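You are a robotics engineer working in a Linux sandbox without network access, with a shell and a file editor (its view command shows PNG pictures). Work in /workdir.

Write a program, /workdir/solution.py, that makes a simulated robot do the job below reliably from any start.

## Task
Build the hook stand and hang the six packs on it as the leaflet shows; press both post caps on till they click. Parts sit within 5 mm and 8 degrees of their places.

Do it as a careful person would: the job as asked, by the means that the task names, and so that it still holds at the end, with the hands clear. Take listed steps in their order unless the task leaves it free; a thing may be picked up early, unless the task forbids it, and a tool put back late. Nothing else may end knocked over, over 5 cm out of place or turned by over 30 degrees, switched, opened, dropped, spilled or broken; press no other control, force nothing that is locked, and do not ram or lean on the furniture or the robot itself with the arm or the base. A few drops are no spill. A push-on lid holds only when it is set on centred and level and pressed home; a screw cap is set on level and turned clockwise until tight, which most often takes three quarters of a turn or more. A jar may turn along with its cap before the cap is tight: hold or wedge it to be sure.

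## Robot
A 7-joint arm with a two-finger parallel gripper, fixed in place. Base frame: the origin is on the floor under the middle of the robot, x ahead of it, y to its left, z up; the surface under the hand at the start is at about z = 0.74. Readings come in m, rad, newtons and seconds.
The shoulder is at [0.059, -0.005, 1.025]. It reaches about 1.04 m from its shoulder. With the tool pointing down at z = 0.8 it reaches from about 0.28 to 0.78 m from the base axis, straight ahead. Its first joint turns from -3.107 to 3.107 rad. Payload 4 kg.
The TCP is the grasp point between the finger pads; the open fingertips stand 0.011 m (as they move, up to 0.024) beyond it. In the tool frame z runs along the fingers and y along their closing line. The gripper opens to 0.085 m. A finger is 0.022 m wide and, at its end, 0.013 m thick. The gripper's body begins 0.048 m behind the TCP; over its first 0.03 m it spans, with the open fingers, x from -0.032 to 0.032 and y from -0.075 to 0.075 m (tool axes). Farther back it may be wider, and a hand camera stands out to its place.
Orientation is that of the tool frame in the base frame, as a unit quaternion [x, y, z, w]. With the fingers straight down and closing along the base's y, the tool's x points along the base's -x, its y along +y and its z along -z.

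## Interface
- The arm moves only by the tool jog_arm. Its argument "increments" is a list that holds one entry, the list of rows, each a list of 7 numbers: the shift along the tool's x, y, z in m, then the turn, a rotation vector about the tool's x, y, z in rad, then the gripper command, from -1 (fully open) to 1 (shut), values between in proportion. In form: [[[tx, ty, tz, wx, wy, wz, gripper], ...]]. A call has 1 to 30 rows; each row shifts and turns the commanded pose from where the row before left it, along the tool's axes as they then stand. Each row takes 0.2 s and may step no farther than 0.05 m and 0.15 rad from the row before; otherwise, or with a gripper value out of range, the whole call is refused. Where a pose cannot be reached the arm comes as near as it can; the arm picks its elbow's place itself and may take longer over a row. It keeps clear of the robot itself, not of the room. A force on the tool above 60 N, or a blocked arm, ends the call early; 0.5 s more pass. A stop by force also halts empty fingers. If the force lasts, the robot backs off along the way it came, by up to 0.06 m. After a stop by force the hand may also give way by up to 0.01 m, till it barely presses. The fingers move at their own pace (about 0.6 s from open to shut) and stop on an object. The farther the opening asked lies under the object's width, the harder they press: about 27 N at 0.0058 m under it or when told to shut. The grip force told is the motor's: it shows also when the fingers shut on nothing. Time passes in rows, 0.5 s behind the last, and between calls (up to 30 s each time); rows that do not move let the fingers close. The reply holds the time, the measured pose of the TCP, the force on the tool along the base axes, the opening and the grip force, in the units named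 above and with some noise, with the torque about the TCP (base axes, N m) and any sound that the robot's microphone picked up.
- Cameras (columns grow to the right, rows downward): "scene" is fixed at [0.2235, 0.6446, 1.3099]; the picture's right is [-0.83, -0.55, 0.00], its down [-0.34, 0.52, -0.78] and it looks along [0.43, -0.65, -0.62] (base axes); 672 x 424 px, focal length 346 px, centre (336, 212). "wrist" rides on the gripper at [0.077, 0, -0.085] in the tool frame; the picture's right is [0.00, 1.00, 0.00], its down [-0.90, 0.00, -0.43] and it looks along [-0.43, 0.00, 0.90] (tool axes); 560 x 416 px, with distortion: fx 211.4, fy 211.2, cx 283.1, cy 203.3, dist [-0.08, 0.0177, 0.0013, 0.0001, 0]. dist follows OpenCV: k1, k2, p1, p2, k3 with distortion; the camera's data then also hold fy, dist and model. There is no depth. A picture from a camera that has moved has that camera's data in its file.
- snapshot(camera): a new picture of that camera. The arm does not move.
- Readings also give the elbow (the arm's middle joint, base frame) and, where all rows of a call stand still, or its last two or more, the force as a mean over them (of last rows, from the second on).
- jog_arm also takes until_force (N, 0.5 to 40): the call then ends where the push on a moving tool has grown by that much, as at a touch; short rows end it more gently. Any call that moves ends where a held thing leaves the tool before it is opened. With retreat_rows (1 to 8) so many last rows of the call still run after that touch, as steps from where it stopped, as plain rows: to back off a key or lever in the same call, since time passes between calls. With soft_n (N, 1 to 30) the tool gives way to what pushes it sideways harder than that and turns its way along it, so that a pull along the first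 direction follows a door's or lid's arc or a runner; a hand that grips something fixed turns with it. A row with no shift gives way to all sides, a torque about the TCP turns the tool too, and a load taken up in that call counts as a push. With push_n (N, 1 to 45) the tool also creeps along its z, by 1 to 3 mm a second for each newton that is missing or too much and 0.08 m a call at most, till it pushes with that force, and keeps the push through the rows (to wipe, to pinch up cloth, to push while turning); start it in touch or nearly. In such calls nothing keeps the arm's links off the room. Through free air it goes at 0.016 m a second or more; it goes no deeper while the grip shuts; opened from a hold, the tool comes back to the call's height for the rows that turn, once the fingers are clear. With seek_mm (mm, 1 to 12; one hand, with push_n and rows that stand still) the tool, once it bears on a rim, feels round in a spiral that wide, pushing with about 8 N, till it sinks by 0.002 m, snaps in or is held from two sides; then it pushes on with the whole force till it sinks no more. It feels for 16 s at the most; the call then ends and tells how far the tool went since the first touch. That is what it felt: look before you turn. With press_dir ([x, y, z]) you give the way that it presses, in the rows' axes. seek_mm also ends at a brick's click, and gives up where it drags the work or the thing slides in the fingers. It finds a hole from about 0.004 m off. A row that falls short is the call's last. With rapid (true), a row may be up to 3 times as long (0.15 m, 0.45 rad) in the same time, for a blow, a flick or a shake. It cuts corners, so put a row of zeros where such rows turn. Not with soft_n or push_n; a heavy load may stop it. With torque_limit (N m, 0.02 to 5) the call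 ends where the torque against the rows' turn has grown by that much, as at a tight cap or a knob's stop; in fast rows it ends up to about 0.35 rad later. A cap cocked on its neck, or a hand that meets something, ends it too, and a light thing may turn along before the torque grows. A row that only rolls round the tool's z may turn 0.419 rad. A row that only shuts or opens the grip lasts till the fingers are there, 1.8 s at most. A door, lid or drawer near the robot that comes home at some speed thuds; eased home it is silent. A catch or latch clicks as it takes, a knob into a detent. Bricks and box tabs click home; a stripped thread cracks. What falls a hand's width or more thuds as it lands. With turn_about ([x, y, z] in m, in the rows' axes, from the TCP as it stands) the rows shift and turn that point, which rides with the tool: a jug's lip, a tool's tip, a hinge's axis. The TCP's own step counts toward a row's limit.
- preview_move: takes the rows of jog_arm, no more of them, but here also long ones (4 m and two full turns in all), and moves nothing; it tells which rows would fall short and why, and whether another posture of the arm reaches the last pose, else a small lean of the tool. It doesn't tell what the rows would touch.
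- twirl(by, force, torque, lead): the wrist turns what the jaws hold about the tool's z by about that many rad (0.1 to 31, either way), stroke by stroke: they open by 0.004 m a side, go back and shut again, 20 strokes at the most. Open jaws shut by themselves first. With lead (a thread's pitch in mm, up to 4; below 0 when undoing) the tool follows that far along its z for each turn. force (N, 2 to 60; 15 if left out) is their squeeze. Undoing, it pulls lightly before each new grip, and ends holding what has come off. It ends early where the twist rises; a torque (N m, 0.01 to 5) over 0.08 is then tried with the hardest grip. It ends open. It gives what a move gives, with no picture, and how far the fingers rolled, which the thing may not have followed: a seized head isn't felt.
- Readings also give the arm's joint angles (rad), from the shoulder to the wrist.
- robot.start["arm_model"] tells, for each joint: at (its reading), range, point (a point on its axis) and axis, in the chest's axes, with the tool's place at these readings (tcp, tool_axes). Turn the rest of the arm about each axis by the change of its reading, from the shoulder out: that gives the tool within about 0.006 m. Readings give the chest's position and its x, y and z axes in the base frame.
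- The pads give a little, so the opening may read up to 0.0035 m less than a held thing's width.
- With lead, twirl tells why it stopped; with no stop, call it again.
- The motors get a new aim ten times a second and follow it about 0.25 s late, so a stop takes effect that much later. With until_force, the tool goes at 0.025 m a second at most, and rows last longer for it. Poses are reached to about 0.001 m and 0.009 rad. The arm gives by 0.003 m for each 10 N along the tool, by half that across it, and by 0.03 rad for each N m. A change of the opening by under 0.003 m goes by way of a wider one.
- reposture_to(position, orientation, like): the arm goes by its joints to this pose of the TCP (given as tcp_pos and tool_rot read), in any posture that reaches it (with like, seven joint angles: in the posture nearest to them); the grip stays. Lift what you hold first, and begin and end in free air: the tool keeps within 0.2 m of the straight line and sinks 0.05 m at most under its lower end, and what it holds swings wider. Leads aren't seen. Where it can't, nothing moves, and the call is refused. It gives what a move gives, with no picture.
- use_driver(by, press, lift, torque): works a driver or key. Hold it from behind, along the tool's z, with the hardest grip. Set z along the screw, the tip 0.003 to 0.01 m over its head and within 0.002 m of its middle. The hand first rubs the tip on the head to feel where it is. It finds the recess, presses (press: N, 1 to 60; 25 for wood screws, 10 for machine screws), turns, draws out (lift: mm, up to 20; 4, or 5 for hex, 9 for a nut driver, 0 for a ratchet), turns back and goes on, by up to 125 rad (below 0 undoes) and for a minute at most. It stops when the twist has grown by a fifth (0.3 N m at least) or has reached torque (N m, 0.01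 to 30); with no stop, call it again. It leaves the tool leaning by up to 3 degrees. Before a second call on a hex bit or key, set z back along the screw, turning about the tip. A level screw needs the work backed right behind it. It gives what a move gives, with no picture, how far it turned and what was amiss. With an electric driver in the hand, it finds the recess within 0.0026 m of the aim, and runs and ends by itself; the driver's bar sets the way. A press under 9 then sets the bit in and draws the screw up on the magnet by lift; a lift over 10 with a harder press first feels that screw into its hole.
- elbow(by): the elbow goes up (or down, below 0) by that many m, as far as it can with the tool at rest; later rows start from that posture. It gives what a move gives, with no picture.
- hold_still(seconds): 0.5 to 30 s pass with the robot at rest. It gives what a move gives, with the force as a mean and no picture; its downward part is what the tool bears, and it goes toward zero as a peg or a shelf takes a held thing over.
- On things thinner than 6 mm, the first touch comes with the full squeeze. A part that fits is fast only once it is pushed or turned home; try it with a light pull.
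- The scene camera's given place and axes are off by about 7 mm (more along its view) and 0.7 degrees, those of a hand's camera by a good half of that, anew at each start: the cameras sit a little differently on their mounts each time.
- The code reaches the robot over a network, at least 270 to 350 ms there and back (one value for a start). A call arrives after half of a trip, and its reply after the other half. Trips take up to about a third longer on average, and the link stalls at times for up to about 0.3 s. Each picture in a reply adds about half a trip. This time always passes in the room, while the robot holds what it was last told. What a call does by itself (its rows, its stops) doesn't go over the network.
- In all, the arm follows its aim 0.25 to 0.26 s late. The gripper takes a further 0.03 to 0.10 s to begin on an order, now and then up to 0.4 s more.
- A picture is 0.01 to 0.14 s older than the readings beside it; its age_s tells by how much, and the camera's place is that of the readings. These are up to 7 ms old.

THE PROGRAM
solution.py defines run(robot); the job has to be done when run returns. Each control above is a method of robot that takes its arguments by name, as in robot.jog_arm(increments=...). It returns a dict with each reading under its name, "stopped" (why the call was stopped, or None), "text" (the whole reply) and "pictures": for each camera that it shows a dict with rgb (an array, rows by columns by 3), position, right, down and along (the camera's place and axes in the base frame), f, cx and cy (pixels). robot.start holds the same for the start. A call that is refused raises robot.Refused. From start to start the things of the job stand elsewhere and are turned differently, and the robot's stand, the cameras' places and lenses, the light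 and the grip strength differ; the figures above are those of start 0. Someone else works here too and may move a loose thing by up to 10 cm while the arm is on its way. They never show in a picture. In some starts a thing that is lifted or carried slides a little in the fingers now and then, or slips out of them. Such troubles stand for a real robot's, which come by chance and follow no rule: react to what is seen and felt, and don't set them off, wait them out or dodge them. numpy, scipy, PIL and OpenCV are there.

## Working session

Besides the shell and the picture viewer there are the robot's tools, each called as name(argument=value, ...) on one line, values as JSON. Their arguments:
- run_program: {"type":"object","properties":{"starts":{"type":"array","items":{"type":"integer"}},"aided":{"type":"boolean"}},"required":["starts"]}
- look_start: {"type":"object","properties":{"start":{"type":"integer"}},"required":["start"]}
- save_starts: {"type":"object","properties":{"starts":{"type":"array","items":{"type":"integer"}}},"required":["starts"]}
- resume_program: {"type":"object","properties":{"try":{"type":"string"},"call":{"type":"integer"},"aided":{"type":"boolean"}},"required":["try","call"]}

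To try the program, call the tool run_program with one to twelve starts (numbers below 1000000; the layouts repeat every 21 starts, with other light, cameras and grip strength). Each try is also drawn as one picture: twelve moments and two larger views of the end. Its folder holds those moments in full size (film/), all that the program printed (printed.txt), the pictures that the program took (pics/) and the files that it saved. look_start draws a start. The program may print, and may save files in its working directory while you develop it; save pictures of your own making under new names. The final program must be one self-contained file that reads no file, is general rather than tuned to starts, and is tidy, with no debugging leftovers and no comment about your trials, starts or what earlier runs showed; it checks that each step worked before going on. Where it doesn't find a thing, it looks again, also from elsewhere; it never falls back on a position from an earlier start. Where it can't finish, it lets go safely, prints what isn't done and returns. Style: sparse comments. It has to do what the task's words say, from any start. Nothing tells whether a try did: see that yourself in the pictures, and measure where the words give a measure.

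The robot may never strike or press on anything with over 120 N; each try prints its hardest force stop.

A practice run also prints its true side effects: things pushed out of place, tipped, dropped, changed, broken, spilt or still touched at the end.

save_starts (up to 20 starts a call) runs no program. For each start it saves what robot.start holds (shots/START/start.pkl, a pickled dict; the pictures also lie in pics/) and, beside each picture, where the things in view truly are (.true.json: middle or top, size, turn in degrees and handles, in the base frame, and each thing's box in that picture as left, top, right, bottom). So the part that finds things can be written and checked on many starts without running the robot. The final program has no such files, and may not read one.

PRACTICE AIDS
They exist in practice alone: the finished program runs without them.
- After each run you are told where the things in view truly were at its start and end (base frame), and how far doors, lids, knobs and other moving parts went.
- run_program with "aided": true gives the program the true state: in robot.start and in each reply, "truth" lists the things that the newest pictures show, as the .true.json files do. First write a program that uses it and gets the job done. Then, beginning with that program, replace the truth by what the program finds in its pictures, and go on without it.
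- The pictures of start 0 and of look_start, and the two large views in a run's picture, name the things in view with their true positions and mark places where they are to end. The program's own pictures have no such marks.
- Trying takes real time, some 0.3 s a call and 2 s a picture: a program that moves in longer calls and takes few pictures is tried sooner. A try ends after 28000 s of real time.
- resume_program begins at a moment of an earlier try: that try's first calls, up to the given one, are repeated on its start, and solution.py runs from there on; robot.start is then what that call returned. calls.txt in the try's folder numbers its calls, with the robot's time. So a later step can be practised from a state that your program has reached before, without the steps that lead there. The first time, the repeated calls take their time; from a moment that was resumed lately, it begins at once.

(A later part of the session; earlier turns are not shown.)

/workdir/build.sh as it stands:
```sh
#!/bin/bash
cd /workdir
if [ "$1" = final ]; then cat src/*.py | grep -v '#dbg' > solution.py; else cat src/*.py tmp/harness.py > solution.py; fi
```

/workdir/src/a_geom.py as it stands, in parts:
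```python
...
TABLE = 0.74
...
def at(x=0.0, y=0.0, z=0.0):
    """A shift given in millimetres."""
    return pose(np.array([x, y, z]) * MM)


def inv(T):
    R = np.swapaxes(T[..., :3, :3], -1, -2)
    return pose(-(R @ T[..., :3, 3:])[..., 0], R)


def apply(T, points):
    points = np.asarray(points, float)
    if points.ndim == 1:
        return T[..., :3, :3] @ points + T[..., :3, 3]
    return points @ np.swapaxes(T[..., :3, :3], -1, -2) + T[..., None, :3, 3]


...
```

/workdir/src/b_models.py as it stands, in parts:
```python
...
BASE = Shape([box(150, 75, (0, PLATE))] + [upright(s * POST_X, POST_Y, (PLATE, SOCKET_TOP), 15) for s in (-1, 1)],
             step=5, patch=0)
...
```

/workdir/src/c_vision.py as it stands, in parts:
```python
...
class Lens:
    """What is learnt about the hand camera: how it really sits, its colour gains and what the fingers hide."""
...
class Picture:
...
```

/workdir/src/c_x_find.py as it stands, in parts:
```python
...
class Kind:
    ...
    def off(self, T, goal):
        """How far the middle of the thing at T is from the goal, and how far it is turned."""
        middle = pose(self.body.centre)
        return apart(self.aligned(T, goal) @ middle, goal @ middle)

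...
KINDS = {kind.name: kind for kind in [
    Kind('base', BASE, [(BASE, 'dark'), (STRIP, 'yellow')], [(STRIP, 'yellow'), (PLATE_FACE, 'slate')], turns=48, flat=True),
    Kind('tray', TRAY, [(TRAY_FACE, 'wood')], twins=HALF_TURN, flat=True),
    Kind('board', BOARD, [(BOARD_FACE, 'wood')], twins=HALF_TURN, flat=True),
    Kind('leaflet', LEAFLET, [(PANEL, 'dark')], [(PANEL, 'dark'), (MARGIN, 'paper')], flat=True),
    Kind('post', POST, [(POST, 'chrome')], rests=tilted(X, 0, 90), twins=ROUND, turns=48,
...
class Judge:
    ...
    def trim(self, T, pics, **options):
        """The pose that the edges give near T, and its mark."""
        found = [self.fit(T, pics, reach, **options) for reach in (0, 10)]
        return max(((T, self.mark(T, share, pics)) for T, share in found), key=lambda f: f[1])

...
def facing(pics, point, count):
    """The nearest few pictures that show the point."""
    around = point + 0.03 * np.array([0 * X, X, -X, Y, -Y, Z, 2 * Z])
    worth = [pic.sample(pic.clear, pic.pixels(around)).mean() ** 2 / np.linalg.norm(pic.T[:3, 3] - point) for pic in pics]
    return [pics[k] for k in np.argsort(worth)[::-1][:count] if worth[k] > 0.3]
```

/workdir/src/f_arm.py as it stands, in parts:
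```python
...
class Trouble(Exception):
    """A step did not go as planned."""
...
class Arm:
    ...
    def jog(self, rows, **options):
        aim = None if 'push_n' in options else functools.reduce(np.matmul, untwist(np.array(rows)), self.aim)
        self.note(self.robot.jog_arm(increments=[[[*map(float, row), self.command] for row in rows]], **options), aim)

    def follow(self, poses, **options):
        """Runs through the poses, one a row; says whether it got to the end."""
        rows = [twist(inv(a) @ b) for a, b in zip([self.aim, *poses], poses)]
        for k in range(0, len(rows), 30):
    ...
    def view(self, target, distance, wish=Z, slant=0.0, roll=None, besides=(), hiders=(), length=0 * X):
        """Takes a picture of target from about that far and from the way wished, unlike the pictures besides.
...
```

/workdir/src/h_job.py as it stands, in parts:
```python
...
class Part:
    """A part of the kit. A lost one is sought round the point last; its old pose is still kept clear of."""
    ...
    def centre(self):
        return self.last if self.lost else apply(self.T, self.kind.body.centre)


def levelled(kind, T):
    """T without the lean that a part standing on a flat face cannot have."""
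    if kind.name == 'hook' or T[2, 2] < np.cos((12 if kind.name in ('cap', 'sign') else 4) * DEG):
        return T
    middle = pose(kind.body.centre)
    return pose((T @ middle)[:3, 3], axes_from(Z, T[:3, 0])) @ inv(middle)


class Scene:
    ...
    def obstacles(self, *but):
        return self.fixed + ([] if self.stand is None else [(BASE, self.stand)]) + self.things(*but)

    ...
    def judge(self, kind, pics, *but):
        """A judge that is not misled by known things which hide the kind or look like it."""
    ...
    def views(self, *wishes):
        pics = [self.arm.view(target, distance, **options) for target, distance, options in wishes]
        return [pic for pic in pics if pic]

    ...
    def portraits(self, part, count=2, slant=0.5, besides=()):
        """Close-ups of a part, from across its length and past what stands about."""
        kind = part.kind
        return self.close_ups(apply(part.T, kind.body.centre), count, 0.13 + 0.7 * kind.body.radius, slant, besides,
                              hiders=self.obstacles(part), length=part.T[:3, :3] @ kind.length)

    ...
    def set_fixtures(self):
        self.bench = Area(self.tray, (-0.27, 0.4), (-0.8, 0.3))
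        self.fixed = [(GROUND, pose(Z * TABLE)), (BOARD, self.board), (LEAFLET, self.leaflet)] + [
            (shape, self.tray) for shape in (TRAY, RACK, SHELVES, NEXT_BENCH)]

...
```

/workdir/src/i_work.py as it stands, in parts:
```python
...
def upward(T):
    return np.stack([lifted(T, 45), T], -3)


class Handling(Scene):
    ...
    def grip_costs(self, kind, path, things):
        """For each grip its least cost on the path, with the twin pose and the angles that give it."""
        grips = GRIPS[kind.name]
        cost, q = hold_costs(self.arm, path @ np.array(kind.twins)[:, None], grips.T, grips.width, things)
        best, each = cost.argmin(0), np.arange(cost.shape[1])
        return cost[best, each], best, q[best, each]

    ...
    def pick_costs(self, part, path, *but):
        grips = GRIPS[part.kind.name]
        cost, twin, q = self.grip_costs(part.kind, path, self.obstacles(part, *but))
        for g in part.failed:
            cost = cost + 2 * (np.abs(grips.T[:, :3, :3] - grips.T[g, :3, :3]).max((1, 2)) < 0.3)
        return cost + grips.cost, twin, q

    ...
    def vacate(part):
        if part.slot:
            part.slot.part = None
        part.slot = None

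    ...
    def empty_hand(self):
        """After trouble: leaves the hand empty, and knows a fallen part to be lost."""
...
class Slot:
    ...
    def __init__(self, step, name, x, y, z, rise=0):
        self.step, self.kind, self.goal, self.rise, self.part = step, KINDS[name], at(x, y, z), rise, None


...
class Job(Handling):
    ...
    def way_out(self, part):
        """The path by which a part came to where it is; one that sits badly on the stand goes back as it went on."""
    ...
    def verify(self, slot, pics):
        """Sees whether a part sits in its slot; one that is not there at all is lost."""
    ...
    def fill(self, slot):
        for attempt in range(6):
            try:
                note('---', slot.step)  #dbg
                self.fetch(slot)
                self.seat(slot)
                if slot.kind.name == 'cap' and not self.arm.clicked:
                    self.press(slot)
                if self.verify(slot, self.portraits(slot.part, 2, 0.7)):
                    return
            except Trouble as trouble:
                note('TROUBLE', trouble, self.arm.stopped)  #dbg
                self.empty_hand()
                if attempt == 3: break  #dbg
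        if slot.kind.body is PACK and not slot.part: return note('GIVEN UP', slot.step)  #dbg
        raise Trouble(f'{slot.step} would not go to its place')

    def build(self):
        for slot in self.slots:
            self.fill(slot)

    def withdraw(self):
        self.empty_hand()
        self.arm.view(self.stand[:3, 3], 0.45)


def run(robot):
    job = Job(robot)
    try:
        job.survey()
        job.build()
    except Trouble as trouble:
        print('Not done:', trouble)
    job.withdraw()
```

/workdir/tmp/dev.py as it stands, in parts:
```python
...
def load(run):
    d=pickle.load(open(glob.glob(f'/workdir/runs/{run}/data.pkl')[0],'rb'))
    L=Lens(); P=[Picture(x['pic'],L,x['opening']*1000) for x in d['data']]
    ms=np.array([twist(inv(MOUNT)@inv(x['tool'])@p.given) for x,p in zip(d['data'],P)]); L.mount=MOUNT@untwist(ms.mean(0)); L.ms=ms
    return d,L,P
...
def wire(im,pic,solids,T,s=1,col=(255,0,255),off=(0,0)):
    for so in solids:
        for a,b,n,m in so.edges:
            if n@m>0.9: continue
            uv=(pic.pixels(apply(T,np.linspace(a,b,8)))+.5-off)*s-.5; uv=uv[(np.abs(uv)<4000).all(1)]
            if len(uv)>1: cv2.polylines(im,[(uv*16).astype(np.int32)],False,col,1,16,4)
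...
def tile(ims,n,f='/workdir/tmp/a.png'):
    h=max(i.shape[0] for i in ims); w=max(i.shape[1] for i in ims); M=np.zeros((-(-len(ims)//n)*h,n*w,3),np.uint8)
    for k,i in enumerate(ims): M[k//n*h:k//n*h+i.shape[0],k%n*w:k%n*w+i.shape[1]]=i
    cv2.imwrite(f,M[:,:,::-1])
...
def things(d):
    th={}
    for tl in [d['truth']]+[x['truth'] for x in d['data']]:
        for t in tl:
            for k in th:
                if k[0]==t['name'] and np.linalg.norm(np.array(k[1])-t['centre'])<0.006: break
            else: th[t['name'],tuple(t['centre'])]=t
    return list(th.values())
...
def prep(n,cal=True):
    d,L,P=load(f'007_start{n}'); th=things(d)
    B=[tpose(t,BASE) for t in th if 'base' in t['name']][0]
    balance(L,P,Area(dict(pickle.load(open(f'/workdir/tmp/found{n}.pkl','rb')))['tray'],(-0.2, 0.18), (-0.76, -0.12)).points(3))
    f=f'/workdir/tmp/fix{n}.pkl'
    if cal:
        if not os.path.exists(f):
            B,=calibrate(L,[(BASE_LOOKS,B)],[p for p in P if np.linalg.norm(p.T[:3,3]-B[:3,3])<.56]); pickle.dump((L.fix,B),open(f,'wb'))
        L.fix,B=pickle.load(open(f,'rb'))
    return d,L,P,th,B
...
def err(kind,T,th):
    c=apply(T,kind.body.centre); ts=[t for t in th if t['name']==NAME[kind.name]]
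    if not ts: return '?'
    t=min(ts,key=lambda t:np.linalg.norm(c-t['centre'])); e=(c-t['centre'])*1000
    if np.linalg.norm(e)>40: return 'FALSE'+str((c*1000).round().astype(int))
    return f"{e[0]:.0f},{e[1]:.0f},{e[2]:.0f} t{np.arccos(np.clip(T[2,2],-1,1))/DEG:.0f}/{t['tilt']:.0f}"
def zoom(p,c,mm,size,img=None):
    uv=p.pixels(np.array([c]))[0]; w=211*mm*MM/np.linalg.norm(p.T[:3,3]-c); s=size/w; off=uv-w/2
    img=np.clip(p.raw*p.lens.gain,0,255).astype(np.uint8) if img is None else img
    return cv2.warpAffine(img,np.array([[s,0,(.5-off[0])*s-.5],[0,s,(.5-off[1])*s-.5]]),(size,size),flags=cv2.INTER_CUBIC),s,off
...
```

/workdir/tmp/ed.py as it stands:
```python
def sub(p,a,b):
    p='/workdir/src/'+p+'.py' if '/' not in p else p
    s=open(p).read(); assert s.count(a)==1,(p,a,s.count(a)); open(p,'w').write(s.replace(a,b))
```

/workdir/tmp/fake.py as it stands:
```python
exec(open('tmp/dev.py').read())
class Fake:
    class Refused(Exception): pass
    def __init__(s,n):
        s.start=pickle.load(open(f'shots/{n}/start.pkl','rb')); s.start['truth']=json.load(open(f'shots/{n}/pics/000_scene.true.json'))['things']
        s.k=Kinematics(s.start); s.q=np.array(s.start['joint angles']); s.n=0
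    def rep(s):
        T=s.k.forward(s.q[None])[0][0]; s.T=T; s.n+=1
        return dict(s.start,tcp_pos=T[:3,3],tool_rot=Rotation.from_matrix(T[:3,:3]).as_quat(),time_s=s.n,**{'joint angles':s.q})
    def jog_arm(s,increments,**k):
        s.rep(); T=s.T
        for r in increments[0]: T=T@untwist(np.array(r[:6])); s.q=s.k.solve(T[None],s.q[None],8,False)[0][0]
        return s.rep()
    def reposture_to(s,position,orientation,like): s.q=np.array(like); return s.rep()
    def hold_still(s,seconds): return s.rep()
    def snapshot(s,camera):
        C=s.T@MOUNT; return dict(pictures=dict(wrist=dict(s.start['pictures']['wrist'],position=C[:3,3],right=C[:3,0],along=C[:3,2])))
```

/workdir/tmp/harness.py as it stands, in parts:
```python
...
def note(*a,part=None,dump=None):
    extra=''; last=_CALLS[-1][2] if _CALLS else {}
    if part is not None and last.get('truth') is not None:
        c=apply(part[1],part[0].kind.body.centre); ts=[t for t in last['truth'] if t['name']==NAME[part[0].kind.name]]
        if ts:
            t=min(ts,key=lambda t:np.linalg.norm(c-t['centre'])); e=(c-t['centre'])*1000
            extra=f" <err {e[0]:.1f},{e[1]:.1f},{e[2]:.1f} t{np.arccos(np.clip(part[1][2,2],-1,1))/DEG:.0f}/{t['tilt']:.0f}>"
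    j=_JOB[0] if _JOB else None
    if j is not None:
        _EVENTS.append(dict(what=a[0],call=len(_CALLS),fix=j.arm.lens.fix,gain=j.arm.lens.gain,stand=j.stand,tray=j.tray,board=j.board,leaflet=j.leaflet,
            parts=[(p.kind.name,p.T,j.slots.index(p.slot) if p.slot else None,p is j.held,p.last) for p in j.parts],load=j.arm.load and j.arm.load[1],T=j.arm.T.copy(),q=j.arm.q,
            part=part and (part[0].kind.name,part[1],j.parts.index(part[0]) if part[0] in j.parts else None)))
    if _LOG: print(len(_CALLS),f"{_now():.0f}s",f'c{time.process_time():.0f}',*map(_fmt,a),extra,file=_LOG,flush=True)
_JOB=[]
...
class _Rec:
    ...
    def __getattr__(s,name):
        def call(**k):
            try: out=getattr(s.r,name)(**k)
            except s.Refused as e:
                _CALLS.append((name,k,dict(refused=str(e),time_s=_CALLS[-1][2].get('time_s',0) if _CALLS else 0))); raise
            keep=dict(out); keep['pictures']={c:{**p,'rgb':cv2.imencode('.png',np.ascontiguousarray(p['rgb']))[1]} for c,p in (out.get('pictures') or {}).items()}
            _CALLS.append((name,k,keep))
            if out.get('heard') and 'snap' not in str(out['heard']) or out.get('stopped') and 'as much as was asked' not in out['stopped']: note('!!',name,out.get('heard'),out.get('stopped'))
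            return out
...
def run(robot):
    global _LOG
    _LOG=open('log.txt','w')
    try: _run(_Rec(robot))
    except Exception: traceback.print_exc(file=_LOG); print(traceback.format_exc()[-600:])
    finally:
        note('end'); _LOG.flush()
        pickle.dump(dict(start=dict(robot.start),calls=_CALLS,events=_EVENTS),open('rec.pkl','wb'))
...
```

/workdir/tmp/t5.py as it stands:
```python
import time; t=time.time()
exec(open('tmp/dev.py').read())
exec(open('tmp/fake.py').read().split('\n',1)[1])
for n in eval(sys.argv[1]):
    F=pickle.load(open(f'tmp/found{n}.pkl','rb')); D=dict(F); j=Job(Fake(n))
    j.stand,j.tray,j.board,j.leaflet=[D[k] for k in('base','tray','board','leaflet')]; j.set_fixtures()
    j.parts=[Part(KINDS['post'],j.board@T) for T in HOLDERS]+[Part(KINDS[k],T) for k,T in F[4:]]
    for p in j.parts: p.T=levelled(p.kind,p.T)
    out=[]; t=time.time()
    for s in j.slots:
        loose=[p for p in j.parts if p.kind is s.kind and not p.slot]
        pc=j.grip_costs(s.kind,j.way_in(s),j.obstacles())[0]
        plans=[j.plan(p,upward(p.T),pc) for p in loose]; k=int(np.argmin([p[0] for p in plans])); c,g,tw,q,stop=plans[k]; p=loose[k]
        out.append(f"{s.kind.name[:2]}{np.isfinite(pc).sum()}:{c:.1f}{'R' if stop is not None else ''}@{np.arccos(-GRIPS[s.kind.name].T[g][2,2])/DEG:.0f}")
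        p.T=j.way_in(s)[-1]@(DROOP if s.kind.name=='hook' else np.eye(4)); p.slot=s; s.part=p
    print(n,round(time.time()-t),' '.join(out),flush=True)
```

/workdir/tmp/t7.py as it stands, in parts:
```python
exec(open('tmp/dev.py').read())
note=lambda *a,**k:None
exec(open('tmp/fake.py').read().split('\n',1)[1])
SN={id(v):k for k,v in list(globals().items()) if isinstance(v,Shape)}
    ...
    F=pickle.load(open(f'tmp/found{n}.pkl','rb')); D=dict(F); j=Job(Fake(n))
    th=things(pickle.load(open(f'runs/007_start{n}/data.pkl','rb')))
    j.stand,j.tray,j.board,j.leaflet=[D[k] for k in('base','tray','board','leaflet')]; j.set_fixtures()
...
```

```bash
cd /workdir; cut -c1-170 runs/011_start112/log.txt | tail -75
```

```text
348 844s c204 inspect bar 0.33 0.34  <err -1.6,-0.9,0.1 t180/0>
348 844s c205 neighbour sign 0.56 0.71  <err -1.6,0.2,0.9 t3/0>
348 844s c205 plan bar inf 0 False 50 0.08 
355 862s c207 inspect sign 0.78 0.78  <err -1.7,-0.1,0.9 t7/0>
355 862s c209 make room sign 32.14 
360 873s c210 pick sign 6 0.97 [0.7 88.8] [-0.2 -6.3 0.3 -125.3 2.7 0.3]  <err -1.5,0.0,0.9 t7/0>
364 880s c210 grip False 4 3.80 27.00 [-0.100 -0.900 0.600] [0.262 0.119 -0.634 0.000 0.000 1.097] 
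369 890s c211 in hand 0.84 [-0.0 0.0 -0.0 -1.3 -0.1 1.7] 0.91 [1.8 0.0 -1.0 -2.6 33.4 3.4]  <err -1.4,0.1,0.4 t0/0>
371 895s c211 set down stopped in row 9: the force on the tool changed by as much as was asked; the commanded pose now lies on the row's line, as far along as the tool go
381 910s c214 inspect bar 0.34 0.50  <err -1.5,-0.6,0.5 t0/0>
381 910s c215 plan bar 0.46 13 False 50 0.08 
385 918s c216 pick bar 13 0.56 [0.2 2.8] [-0.1 -0.1 -0.0 -2.0 3.0 0.1]  <err -1.5,-0.6,0.5 t0/0>
390 927s c216 grip False 6 6.10 30.60 [-0.100 0.700 1.000] [-0.3 -0.3 0.2 1.1 -2.6 -0.7] 
395 938s c217 in hand 0.61 [-0.1 0.1 0.1 -0.5 -5.9 2.6] 0.70 [-0.1 0.2 1.1 -1.0 -4.4 2.6]  <err -1.1,-0.3,0.6 t0/0>
395 938s c217 stand 0.87 1.07 [0.2 -0.6 0.0 -0.0 -0.0 -3.6] 
400 948s c217 in True [-0.4 1.5 0.9 -6.9 -1.1 3.5] -0.87 [0.200 0.100 0.100] False 
411 970s c219 placed bar 0.14 0.86 0.70 [0.2 -0.7 0.0 12.2 -0.6 -0.9]  <err -1.2,-0.2,-0.0 t1/1>
418 992s c221 placed bar 0.21 1.28 1.06 [-0.2 -0.6 0.9 18.5 -0.8 -0.3]  <err -1.0,0.1,0.9 t1/1>
418 992s c221 --- a post cap 
425 1013s c230 inspect cap 0.67 0.57  <err -1.7,0.4,0.7 t2/0>
425 1013s c231 neighbour orange 0.64 0.25  <err -1.7,0.3,0.1 t0/0>
425 1013s c235 plan cap 1.42 10 False 29 0.30 
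429 1027s c236 pick cap 10 0.88 [0.4 2.7] [-0.3 0.1 -0.2 6.2 22.1 18.0]  <err -1.8,0.4,0.5 t1/0>
435 1037s c236 grip False 22 22.00 30.90 [-0.100 0.400 0.600] [0.5 -0.9 -0.1 4.9 -4.2 1.0] 
441 1050s c238 in hand 0.80 [0.2 0.0 0.1 -0.2 2.5 0.0] 0.86 [0.1 0.0 0.5 -0.6 6.3 0.0]  <err -1.2,0.2,0.7 t0/0>
441 1050s c238 stand 0.17 1.90 [1.0 -1.0 0.0 -0.0 -0.0 -5.1] 
460 1098s c248 stand anew 0.73 [-0.199 -0.594 0.025 -0.009 0.003 1.328] 
465 1110s c250 in hand 0.76 [0.040 0.006 0.040 -0.101 0.661 0.001] 0.77 [-0.1 0.0 0.3 -0.3 1.9 0.0]  <err -1.2,-0.1,0.7 t0/2>
468 1116s c250 in False [0.3 0.4 -0.3 1.5 3.5 0.3] 0.21 [0.7 0.6 9.9] True 
480 1136s c252 placed cap 0.67 0.99 1.69 [0.4 0.6 -0.2 -18.3 23.2 -31.2]  <err -1.3,-0.9,-0.3 t2/0>
480 1136s c252 --- a post cap 
488 1160s c258 inspect cap 0.38 0.69  <err -0.3,-0.4,2.2 t8/0>
488 1160s c258 neighbour sign 0.66 1.53  <err -1.7,0.2,2.7 t7/0>
488 1160s c263 plan cap 1.66 10 False 29 0.28 
493 1174s c263 pick cap 10 0.76 [0.5 5.4] [-0.1 0.3 -0.6 -21.0 -9.6 -15.0]  <err -0.6,0.1,1.5 t1/0>
497 1181s c263 grip False 22 21.90 31.20 [-0.600 -0.900 0.700] [-0.2 0.0 -0.3 5.7 -1.1 2.1] 
505 1195s c264 in hand 0.17 [0.054 0.001 0.034 -0.036 0.818 0.003] 0.77 [0.5 0.0 1.2 -0.4 13.7 0.0]  <err -1.0,0.3,1.5 t0/0>
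505 1195s c264 stand 0.89 1.47 [-0.8 0.7 -0.0 0.0 -0.0 -2.7] 
510 1203s c264 in False [0.0 -1.4 0.1 3.6 -7.6 -2.7] -0.06 [-1.7 0.4 10.5] True 
524 1228s c266 placed cap 0.81 0.94 1.31 [0.6 -0.1 -0.5 20.8 9.4 -31.5]  <err -2.0,-0.0,-0.5 t1/0>
524 1228s c266 --- a hook 
532 1252s c271 inspect hook 0.53 0.53  <err -1.2,-0.9,-0.5 t4/4>
532 1252s c271 neighbour hook 0.56 2.40  <err -1.7,0.2,-0.1 t4/4>
532 1252s c272 plan hook 1.15 11 False 52 0.64 
536 1258s c274 pick hook 11 0.60 [0.4 26.2] [0.0 0.0 0.3 4.8 -1.4 -1.8]  <err -1.0,-1.0,-0.4 t4/4>
542 1269s c274 grip False 12.80 12.60 30.60 [-0.700 0.000 0.000] [1.4 -0.1 0.2 2.7 0.5 1.7] 
548 1294s c279 in hand 0.42 [-0.1 0.1 -0.1 -1.2 -2.3 1.1] 0.58 [-0.8 0.1 6.5 2.6 63.9 -0.1]  <err -0.5,1.2,6.0 t0/1>
548 1294s c279 stand 0.91 0.94 [0.3 0.5 0.0 -0.0 -0.0 -3.3] 
553 1304s c279 in True [0.0 -0.5 -0.3 8.8 -2.7 -3.6] 0.26 [-0.600 0.000 -0.100] False 
566 1329s c283 placed hook 0.33 1.09 0.34 [1.2 -0.4 0.5 2.2 -2.3 -5.0]  <err -1.9,-0.5,-0.2 t3/3>
566 1329s c283 --- a hook 
574 1347s c289 inspect hook 0.49 0.50  <err -1.9,0.0,-0.2 t4/4>
574 1347s c290 plan hook 0.98 10 False 56 0.42 
579 1359s c291 pick hook 10 0.60 [0.8 9.6] [-0.1 0.2 -0.0 4.5 4.9 -1.6]  <err -2.0,-0.0,-0.5 t4/4>
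585 1370s c291 grip False 12.80 12.50 30.40 [-0.200 -1.200 -0.400] [0.1 -0.6 0.3 -4.5 3.5 8.7] 
590 1388s c295 in hand 0.57 [-0.006 0.089 0.065 -1.292 -0.154 0.148] 0.67 [-1.5 0.2 1.2 -2.3 24.0 -0.9]  <err -0.6,0.5,0.3 t0/1>
590 1388s c296 stand 0.91 0.75 [0.0 0.2 0.0 -0.0 -0.0 -3.8] 
594 1396s c296 in False [-0.9 0.6 0.5 -9.8 5.2 3.2] -0.48 [-0.2 0.2 8.6] False 
606 1418s c299 placed hook 0.54 1.05 0.41 [0.4 -0.7 -0.1 5.8 -1.1 4.0]  <err -1.9,-0.1,-1.0 t3/3>
606 1418s c299 --- a hook 
613 1438s c302 inspect hook 0.65 0.65  <err -1.7,-0.3,-0.4 t4/4>
613 1438s c304 plan hook 1.23 6 False 50 0.62 
617 1445s c305 pick hook 6 0.02 [2.4 105.9] [-0.2 0.2 -0.0 -1.1 2.3 2.6]  <err -1.6,-0.1,-0.3 t4/4>
617 1445s c305 TROUBLE the part has moved None 
618 1448s c305 --- a hook 
626 1468s c309 inspect hook 0.49 0.49  <err -0.2,-1.1,-0.1 t4/4>
626 1468s c310 plan hook 1.25 7 False 49 0.50 
631 1478s c311 pick hook 7 0.12 [4.0 65.8] [-0.5 -0.2 0.0 5.4 12.7 -30.5]  <err -1.7,-0.3,-0.4 t4/4>
631 1478s c311 TROUBLE the part has moved None 
632 1481s c311 --- a hook 
640 1500s c315 inspect hook 0.65 0.65  <err -1.8,-0.4,-0.3 t4/4>
640 1500s c316 plan hook 1.24 6 False 50 0.62 
644 1508s c318 pick hook 6 0.01 [2.4 105.8] [-0.085 0.156 -0.055 -0.428 -0.829 1.382]  <err -1.7,-0.2,-0.3 t4/4>
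644 1508s c318 TROUBLE the part has moved None 
651 1522s c318 end 
```

```bash
cd /workdir; export OMP_NUM_THREADS=1 OPENBLAS_NUM_THREADS=1; cat > tmp/e.py <<'E'
exec(open('tmp/ed.py').read())
sub('f_arm','''        self.note(self.robot.jog_arm(increments=[[[*map(float, row), self.command] for row in rows]], **options), aim)
''','''        try:
            self.note(self.robot.jog_arm(increments=[[[*map(float, row), self.command] for row in rows]], **options), aim)
        except self.robot.Refused as refusal:
            raise Trouble(f'a move was refused: {refusal}') from None
''')
sub('i_work','''        self.step, self.kind, self.goal, self.rise, self.part = step, KINDS[name], at(x, y, z), rise, None
''','''        self.step, self.kind, self.goal, self.rise = step, KINDS[name], at(x, y, z), rise
        self.part, self.done = None, False
''')
sub('i_work','''            part.slot.part = None
''','''            part.slot.part, part.slot.done = None, False
''')
sub('i_work','''                if self.verify(slot, self.portraits(slot.part, 2, 0.7)):
                    return
''','''                if self.verify(slot, self.portraits(slot.part, 2, 0.7)):
                    slot.done = True
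                    return
''')
sub('i_work','''        for slot in self.slots:
            self.fill(slot)

    def withdraw(self):
        self.empty_hand()
        self.arm.view(self.stand[:3, 3], 0.45)
''','''        for slot in self.slots:
            self.fill(slot)
        self.review()

    def review(self):
        middle = apply(self.stand, Z * 0.14)
        pics = self.views(*[(middle + self.stand[:3, 0] * x, 0.28, dict(wish=self.stand[:3, :3] @ (12 * x, -1, 1))) for x in (-0.06, 0, 0.06)])
        for slot in self.slots:  #dbg
            if slot.part:  #dbg
                T, mark = self.judge(slot.kind, pics, slot.part).trim(slot.part.T, pics)  #dbg
                note('review', slot.kind.name, mark, slot.kind.off(T, slot.part.T)[0] * 1000, part=(slot.part, T))  #dbg

    def withdraw(self):
        """Lets go of what is held and takes the hand up, clear of everything."""
        self.empty_hand()
        if self.stand is not None:
            self.arm.view(self.stand[:3, 3], 0.48)
''')
sub('i_work','''        print('Not done:', trouble)
    job.withdraw()''','''        print(f'Stopped: {trouble}. Not done:', ', '.join(slot.step for slot in job.slots if not slot.done))
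    try:
        job.withdraw()
    except Trouble as trouble:
        print(f'The hand could not be taken clear: {trouble}.')''')
sub('/workdir/tmp/harness.py','''        def call(**k):
''','''        def call(**k):
            if time.time()-_T0>_LIMIT*60: raise RuntimeError('wall clock')
''')
sub('/workdir/tmp/harness.py','''_JOB=[]
''','''_JOB=[]; _T0=time.time(); _LIMIT=62
''')
sub('/workdir/tmp/harness.py','''f'c{time.process_time():.0f}',''','''f'c{time.process_time():.0f}',f'w{(time.time()-_T0)/60:.0f}',''')
sub('/workdir/tmp/harness.py','''print(traceback.format_exc()[-600:])''','''print(traceback.format_exc()[-200:])''')
E
python tmp/e.py; (python tmp/t5.py "(0,2,3,5)" > tmp/o1 2>&1 &  python tmp/t5.py "(10,14,17,18)" > tmp/o2 2>&1; wait); cat tmp/o1 tmp/o2; ./build.sh; python -c "import solution"
```

```text
0 55 po46:0.2@0 po48:0.3@0 ba40:0.8@0 ca36:5.0@90 ca36:inf@0 ho49:1.3@0 ho46:1.3@0 ho52:3.4@15 bl47:1.1@20 or38:1.7@30 gr56:1.8@30 bl107:2.8@50 or95:1.9@35 gr121:inf@0 si26:0.5@0
2 57 po48:0.2@0 po46:0.2@0 ba50:2.0@15 ca36:0.7@0 ca36:0.8@0 ho52:1.3@0 ho56:1.3@0 ho51:inf@45 bl32:0.9@10 or24:2.4@0 gr12:2.5@30 bl65:1.2@0 or34:2.5@30 gr17:2.6@0 si27:0.4@0
3 49 po48:0.2@0 po48:0.3@0 ba50:0.6@0 ca36:5.2@90 ca36:5.3@90 ho50:1.1@0 ho53:2.1@30 ho49:inf@45 bl24:1.0@10 or24:2.1@25 gr25:6.4R@40 bl55:0.9@10 or31:2.2@0 gr54:inf@0 si27:0.3@0
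5 51 po47:0.2@0 po48:0.5@0 ba36:0.8@0 ca36:inf@0 ca36:inf@0 ho38:1.5@0 ho45:1.6@15 ho49:inf@45 bl32:1.2@10 or36:2.3@25 gr31:1.7@25 bl67:3.5@40 or71:inf@0 gr58:2.1@0 si27:0.5@0
10 58 po48:0.3@0 po48:0.4@0 ba50:0.6@0 ca36:0.7@0 ca36:3.8@55 ho52:1.1@0 ho56:1.4@15 ho51:35.2R@90 bl26:1.0@10 or22:2.0@25 gr21:1.9@25 bl47:0.6@0 or36:2.2@0 gr38:2.2@0 si27:0.3@0
14 58 po48:0.2@0 po48:0.3@0 ba50:0.7@0 ca36:1.1@0 ca36:inf@0 ho50:4.0@30 ho49:34.9R@90 ho52:35.1R@90 bl29:1.0@10 or30:1.8@30 gr39:1.8@30 bl49:0.6@0 or70:2.1@0 gr88:inf@0 si27:0.5@0
17 59 po41:0.2@0 po48:0.4@0 ba38:0.7@0 ca36:1.2@0 ca36:4.8@90 ho45:1.4@0 ho44:3.4@15 ho52:35.9R@90 bl36:0.9@10 or38:1.7@30 gr25:1.7@30 bl81:6.7R@60 or70:1.9@25 gr26:2.2@0 si27:0.4@0
18 61 po48:0.2@0 po46:0.2@0 ba50:2.3@0 ca36:1.8@15 ca36:2.2@30 ho52:0.9@0 ho56:4.1@0 ho51:inf@45 bl32:1.5@10 or10:2.1@0 gr2:3.4@20 bl66:2.0@35 or13:2.6@0 gr4:36.8R@110 si27:0.4@0
```

```bash
cd /workdir; export OMP_NUM_THREADS=1 OPENBLAS_NUM_THREADS=1; cat tmp/t7.py; cat tmp/fake.py | head -30; cat > tmp/t15.py <<'E'
exec(open('tmp/dev.py').read())
exec(open('tmp/fake.py').read().split('\n',1)[1])
ims=[]
for n,name in eval(sys.argv[1]):
    F=pickle.load(open(f'tmp/found{n}.pkl','rb')); D=dict(F); j=Job(Fake(n))
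    j.stand,j.tray,j.board,j.leaflet=[D[k] for k in('base','tray','board','leaflet')]; j.set_fixtures()
    j.parts=[Part(KINDS[k],T) for k,T in F[4:]]
    for p in j.parts: p.T=levelled(p.kind,p.T)
    d=pickle.load(open(f'runs/007_start{n}/data.pkl','rb')); L=Lens(); P=[Picture(x['pic'],L,x['opening']*1000) for x in d['data']]; th=things(d)
    for p in j.parts:
        if p.kind.name!=name: continue
        c=j.pick_costs(p,upward(p.T))[0]
        print(n,name,err(p.kind,p.T,th),(apply(inv(j.tray),p.centre)*1000).round(),p.centre.round(3),np.isfinite(c).sum(),c.min().round(1))
        if c.min()>4:
            pic=facing(P,p.centre,1)[0]; im,s,off=zoom(pic,p.centre,300,460); wire(im,pic,p.kind.body.solids,p.T,s,off=off); cv2.putText(im,f'{n} {name}',(5,20),0,.7,(255,0,0),2); ims.append(im)
tile(ims,4)
E
python tmp/t15.py "((0,'green'),(2,'hook'),(3,'hook'),(3,'green'),(5,'hook'),(5,'orange'),(14,'green'),(18,'hook'),(18,'green'),(10,'hook'),(14,'hook'),(17,'hook'))"
```

```text
exec(open('tmp/dev.py').read())
note=lambda *a,**k:None
exec(open('tmp/fake.py').read().split('\n',1)[1])
SN={id(v):k for k,v in list(globals().items()) if isinstance(v,Shape)}
for n in eval(sys.argv[1]):
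    F=pickle.load(open(f'tmp/found{n}.pkl','rb')); D=dict(F); j=Job(Fake(n))
    th=things(pickle.load(open(f'runs/007_start{n}/data.pkl','rb')))
    j.stand,j.tray,j.board,j.leaflet=[D[k] for k in('base','tray','board','leaflet')]; j.set_fixtures()
    j.parts=[Part(KINDS[k],T) for k,T in F[4:]]
    for p in j.parts: p.T=j.levelled(p.kind,p.T,p.T)
    for p in j.parts:
        if p.kind.name in('sign','bar'): continue
        fixed=j.fixed+[(BASE,j.stand)]
        c=j.grip_costs(p.kind,j.way_out(p),j.obstacles(p))[0]
        if np.isfinite(c).sum()>1: continue
        res=[np.isfinite(j.grip_costs(p.kind,j.way_out(p),t)[0]).sum() for t in (fixed,fixed[:1],[])]
        blockers=[SN.get(id(s),'?') for i,(s,T) in enumerate(j.obstacles(p)) if np.isfinite(j.grip_costs(p.kind,j.way_out(p),[x for k,x in enumerate(j.obstacles(p)) if k!=i])[0]).sum()>np.isfinite(c).sum()]
        print(n,p.kind.name,(apply(inv(j.tray),p.centre)*1000).round(),'r%.2f'%np.hypot(*p.centre[:2]),'err',err(p.kind,p.T,th),'low %.1f'%((apply(p.T,p.kind.body.corners)[:,2].min()-TABLE)*1000),np.isfinite(c).sum(),res,blockers,flush=True)
exec(open('tmp/dev.py').read())
class Fake:
    class Refused(Exception): pass
    def __init__(s,n):
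        s.start=pickle.load(open(f'shots/{n}/start.pkl','rb')); s.start['truth']=json.load(open(f'shots/{n}/pics/000_scene.true.json'))['things']
        s.k=Kinematics(s.start); s.q=np.array(s.start['joint angles']); s.n=0
    def rep(s):
        T=s.k.forward(s.q[None])[0][0]; s.T=T; s.n+=1
        return dict(s.start,tcp_pos=T[:3,3],tool_rot=Rotation.from_matrix(T[:3,:3]).as_quat(),time_s=s.n,**{'joint angles':s.q})
    def jog_arm(s,increments,**k):
        s.rep(); T=s.T
        for r in increments[0]: T=T@untwist(np.array(r[:6])); s.q=s.k.solve(T[None],s.q[None],8,False)[0][0]
        return s.rep()
    def reposture_to(s,position,orientation,like): s.q=np.array(like); return s.rep()
    def hold_still(s,seconds): return s.rep()
    def snapshot(s,camera):
        C=s.T@MOUNT; return dict(pictures=dict(wrist=dict(s.start['pictures']['wrist'],position=C[:3,3],right=C[:3,0],along=C[:3,2])))
0 green 1,-1,1 t0/0 [275. -63.  50.] [0.761 0.314 0.79 ] 0 inf
0 green 1,1,-0 t0/0 [-136. -173.   49.] [0.35  0.204 0.789] 36 0.7
2 hook 0,-0,-1 t5/4 [ -5. -45.  25.] [0.48  0.331 0.765] 81 0.2
2 hook 1,-1,0 t4/3 [-87. -20.  32.] [0.399 0.356 0.772] 67 0.3
2 hook 0,-1,2 t89/90 [221.  25.   8.] [0.706 0.401 0.748] 0 inf
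3 hook -0,-1,0 t3/4 [236.  20.  19.] [0.276 0.798 0.758] 14 0.9
3 hook -0,-1,-2 t4/4 [61.  1. 25.] [0.18  0.65  0.764] 38 0.1
3 hook FALSE[-72 723 781] [-42. 242.  41.] [-0.072  0.723  0.781] 0 inf
3 green -0,-1,0 t17/18 [-14. 130.  54.] [0.033 0.674 0.794] 3 1.4
3 green 0,-1,0 t80/80 [  40. -172.   19.] [0.301 0.525 0.759] 0 inf
5 hook -1,-2,-0 t4/4 [ 160. -293.   18.] [0.466 0.585 0.758] 53 0.3
5 hook 0,-0,-1 t4/4 [-10.  42.  25.] [0.109 0.702 0.765] 10 0.5
5 hook FALSE[ 71 863 766] [ 78. 183.  26.] [0.071 0.863 0.766] 0 inf
5 orange -1,0,1 t0/0 [ -21. -158.   50.] [0.243 0.552 0.79 ] 29 0.9
5 orange 12,2,-14 t78/0 [267.  -2.  35.] [0.336 0.866 0.775] 0 inf
14 green -0,-1,0 t0/0 [-180.  -85.   49.] [0.355 0.29  0.789] 78 0.4
14 green 2,-1,1 t95/90 [216. 139.  11.] [0.751 0.515 0.751] 5 3.6
18 hook 2,-2,-0 t4/4 [ 169. -263.   18.] [0.605 0.162 0.758] 6 2.8
18 hook 1,-1,-1 t5/5 [-49. -75.  32.] [0.387 0.351 0.772] 80 0.1
18 hook FALSE[637 233 777] [ 201. -193.   37.] [0.637 0.233 0.777] 0 inf
18 green 2,0,2 t89/83 [-124.  181.   18.] [0.311 0.606 0.758] 12 2.5
18 green 1,-1,0 t0/0 [-161. -187.   49.] [0.275 0.238 0.789] 57 0.8
10 hook 1,-0,-1 t81/78 [-100.  -60.   20.] [0.435 0.268 0.76 ] 6 1.7
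10 hook 1,1,-2 t3/4 [46. -8. 24.] [0.581 0.32  0.764] 25 0.1
10 hook -2,1,-0 t4/4 [202. -14.  18.] [0.737 0.314 0.758] 28 0.4
14 hook 0,-1,-2 t84/83 [-80. -71.  20.] [0.455 0.305 0.76 ] 4 1.8
14 hook 2,-2,1 t90/90 [  32. -131.   11.] [0.568 0.245 0.751] 6 1.7
14 hook FALSE[745 506 764] [210. 130.  24.] [0.745 0.506 0.764] 10 2.3
17 hook 1,-0,0 t89/93 [ -7. -45.  15.] [0.173 0.572 0.755] 2 2.7
17 hook -0,-2,-1 t5/4 [34. 84. 25.] [0.112 0.692 0.765] 29 0.2
17 hook -1,0,-0 t4/4 [-88. 136.  18.] [-0.012  0.642  0.758] 17 0.7
```

View /workdir/tmp/a.png

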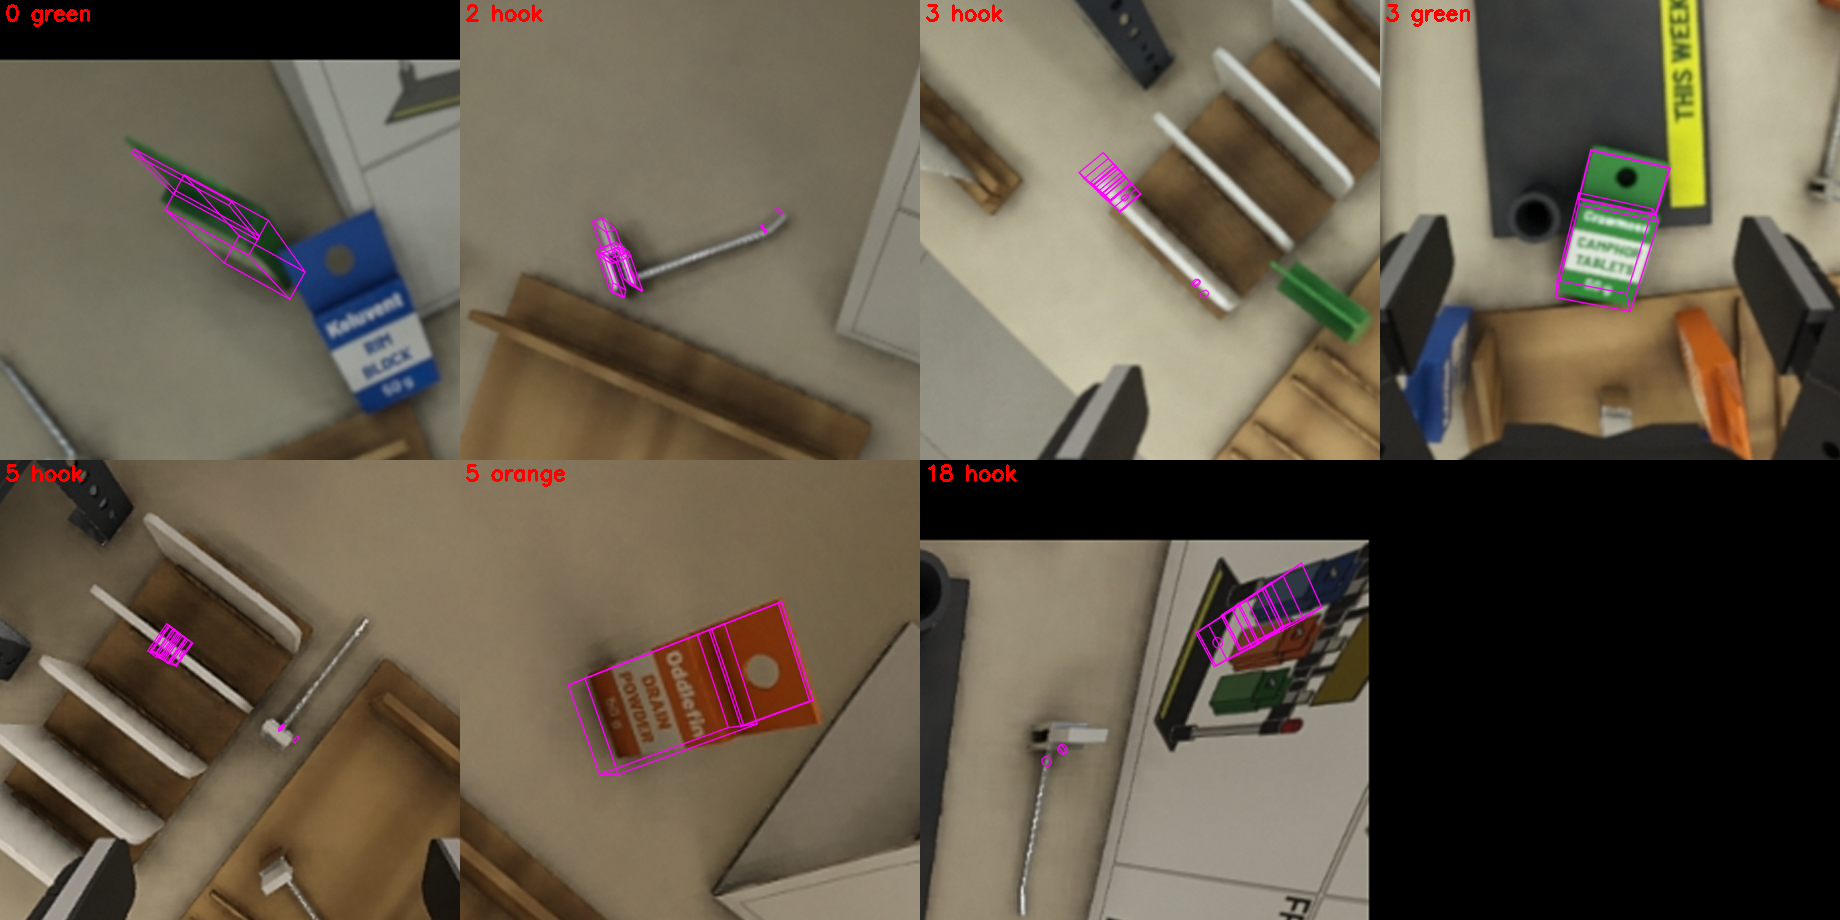

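```bash
cd /workdir; export OMP_NUM_THREADS=1 OPENBLAS_NUM_THREADS=1; cat > tmp/t7.py <<'E'
exec(open('tmp/fake.py').read())
SN={id(v):k for k,v in list(globals().items()) if isinstance(v,Shape)}
for n,name in eval(sys.argv[1]):
    F=pickle.load(open(f'tmp/found{n}.pkl','rb')); D=dict(F); j=Job(Fake(n))
    j.stand,j.tray,j.board,j.leaflet=[D[k] for k in('base','tray','board','leaflet')]; j.set_fixtures()
    j.parts=[Part(KINDS[k],T) for k,T in F[4:]]
    for p in j.parts: p.T=levelled(p.kind,p.T)
    for p in j.parts:
        if p.kind.name!=name: continue
        fixed=j.fixed+[(BASE,j.stand)]
        c=j.grip_costs(p.kind,j.way_out(p),j.obstacles(p))[0]
        if np.isfinite(c).sum()>1: continue
        res=[np.isfinite(j.grip_costs(p.kind,j.way_out(p),t)[0]).sum() for t in (fixed,fixed[:1],[])]
        blockers=[SN.get(id(s),'?') for i,(s,T) in enumerate(j.obstacles(p)) if np.isfinite(j.grip_costs(p.kind,j.way_out(p),[x for k,x in enumerate(j.obstacles(p)) if k!=i])[0]).sum()>np.isfinite(c).sum()]
        print(n,p.kind.name,(apply(inv(j.tray),p.centre)*1000).round(),'r%.2f'%np.hypot(*p.centre[:2]),'low %.1f'%((apply(p.T,p.kind.body.corners)[:,2].min()-TABLE)*1000),np.isfinite(c).sum(),res,blockers,(apply(inv(j.leaflet),p.centre)*1000).round(),flush=True)
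E
python tmp/t7.py "((0,'green'),(2,'hook'),(3,'green'))"; python tmp/tt.py 2>/dev/null | head -5 | cut -c1-300; cat tmp/tt.py | head -20
```

```text
0 green [275. -63.  50.] r0.82 low 0.7 0 [np.int64(0), np.int64(10), np.int64(14)] ['LEAFLET'] [ 78. 271.  50.]
2 hook [221.  25.   8.] r0.81 low -0.1 0 [np.int64(0), np.int64(0), np.int64(0)] [] [ 25. 306.   8.]
3 green [  40. -172.   19.] r0.61 low -0.2 0 [np.int64(0), np.int64(104), np.int64(171)] ['BASE'] [-161.  104.   19.]
== 0 16 tcp [0.4672, 0.1337, 1.0938] chest [-0.0, 0.0, 1.0246] sh [0.0586, -0.0052, 0.0]
  camp 349,203,789 y110; camp 760,315,789 y-140; hook 495,479,765 y-158 T5; hook 534,321,766 y-112 T4; hook 726,488,758 y107 T4; drai 496,189,789 y-137; drai 559,205,789 y77; sign 463,-218,801 y-1; base 509,39,763 y177; bar 465,-153,763 y-1; cap 385,-79,750 y172; cap 614,-306,758 y6; rim 418,171,789
== 1 16 tcp [0.537, 0.0827, 1.0014] chest [-0.0, -0.0001, 1.0248] sh [0.0581, -0.005, 0.0]
  camp 306,556,789 y80; camp 419,576,789 y-24 T25; hook 271,396,746 y-99 T90; hook 631,268,761 y-176 T1; hook 635,554,761 y110 T9; drai 330,86,789 y-111; drai 333,195,789 y154; sign 490,-168,801 y-3; base 520,111,763 y-93; bar 494,-103,763 y-3; cap 347,-320,750 y168; cap 390,19,750 y179; rim 452,296
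== 2 16 tcp [0.4699, -0.137, 1.023] chest [0.0, 0.0, 1.0248] sh [0.0614, -0.0052, 0.0]
import json,sys,pickle
for s in list(range(21))+[21,22,42]:
    th={}
    for c in ('scene','wrist'):
        for t in json.load(open(f'shots/{s}/pics/000_{c}.true.json'))['things']:
            th[(t['name'],tuple(t['centre']))]=t
    st=pickle.load(open(f'shots/{s}/start.pkl','rb'))
    print('==',s,len(th),'tcp',st['tcp_pos'],'chest',st['chest position'], 'sh',st['arm_model']['point'][1])
    print('  '+'; '.join(f"{k[0].split()[0 if 'pack' in k[0] else -1][:4]} {int(t['centre'][0]*1000)},{int(t['centre'][1]*1000)},{int(t['centre'][2]*1000)} y{int(t['yaw'])}"+(f" T{t['tilt']}" if t['tilt']>0 else '') for k,t in sorted(th.items())))
```

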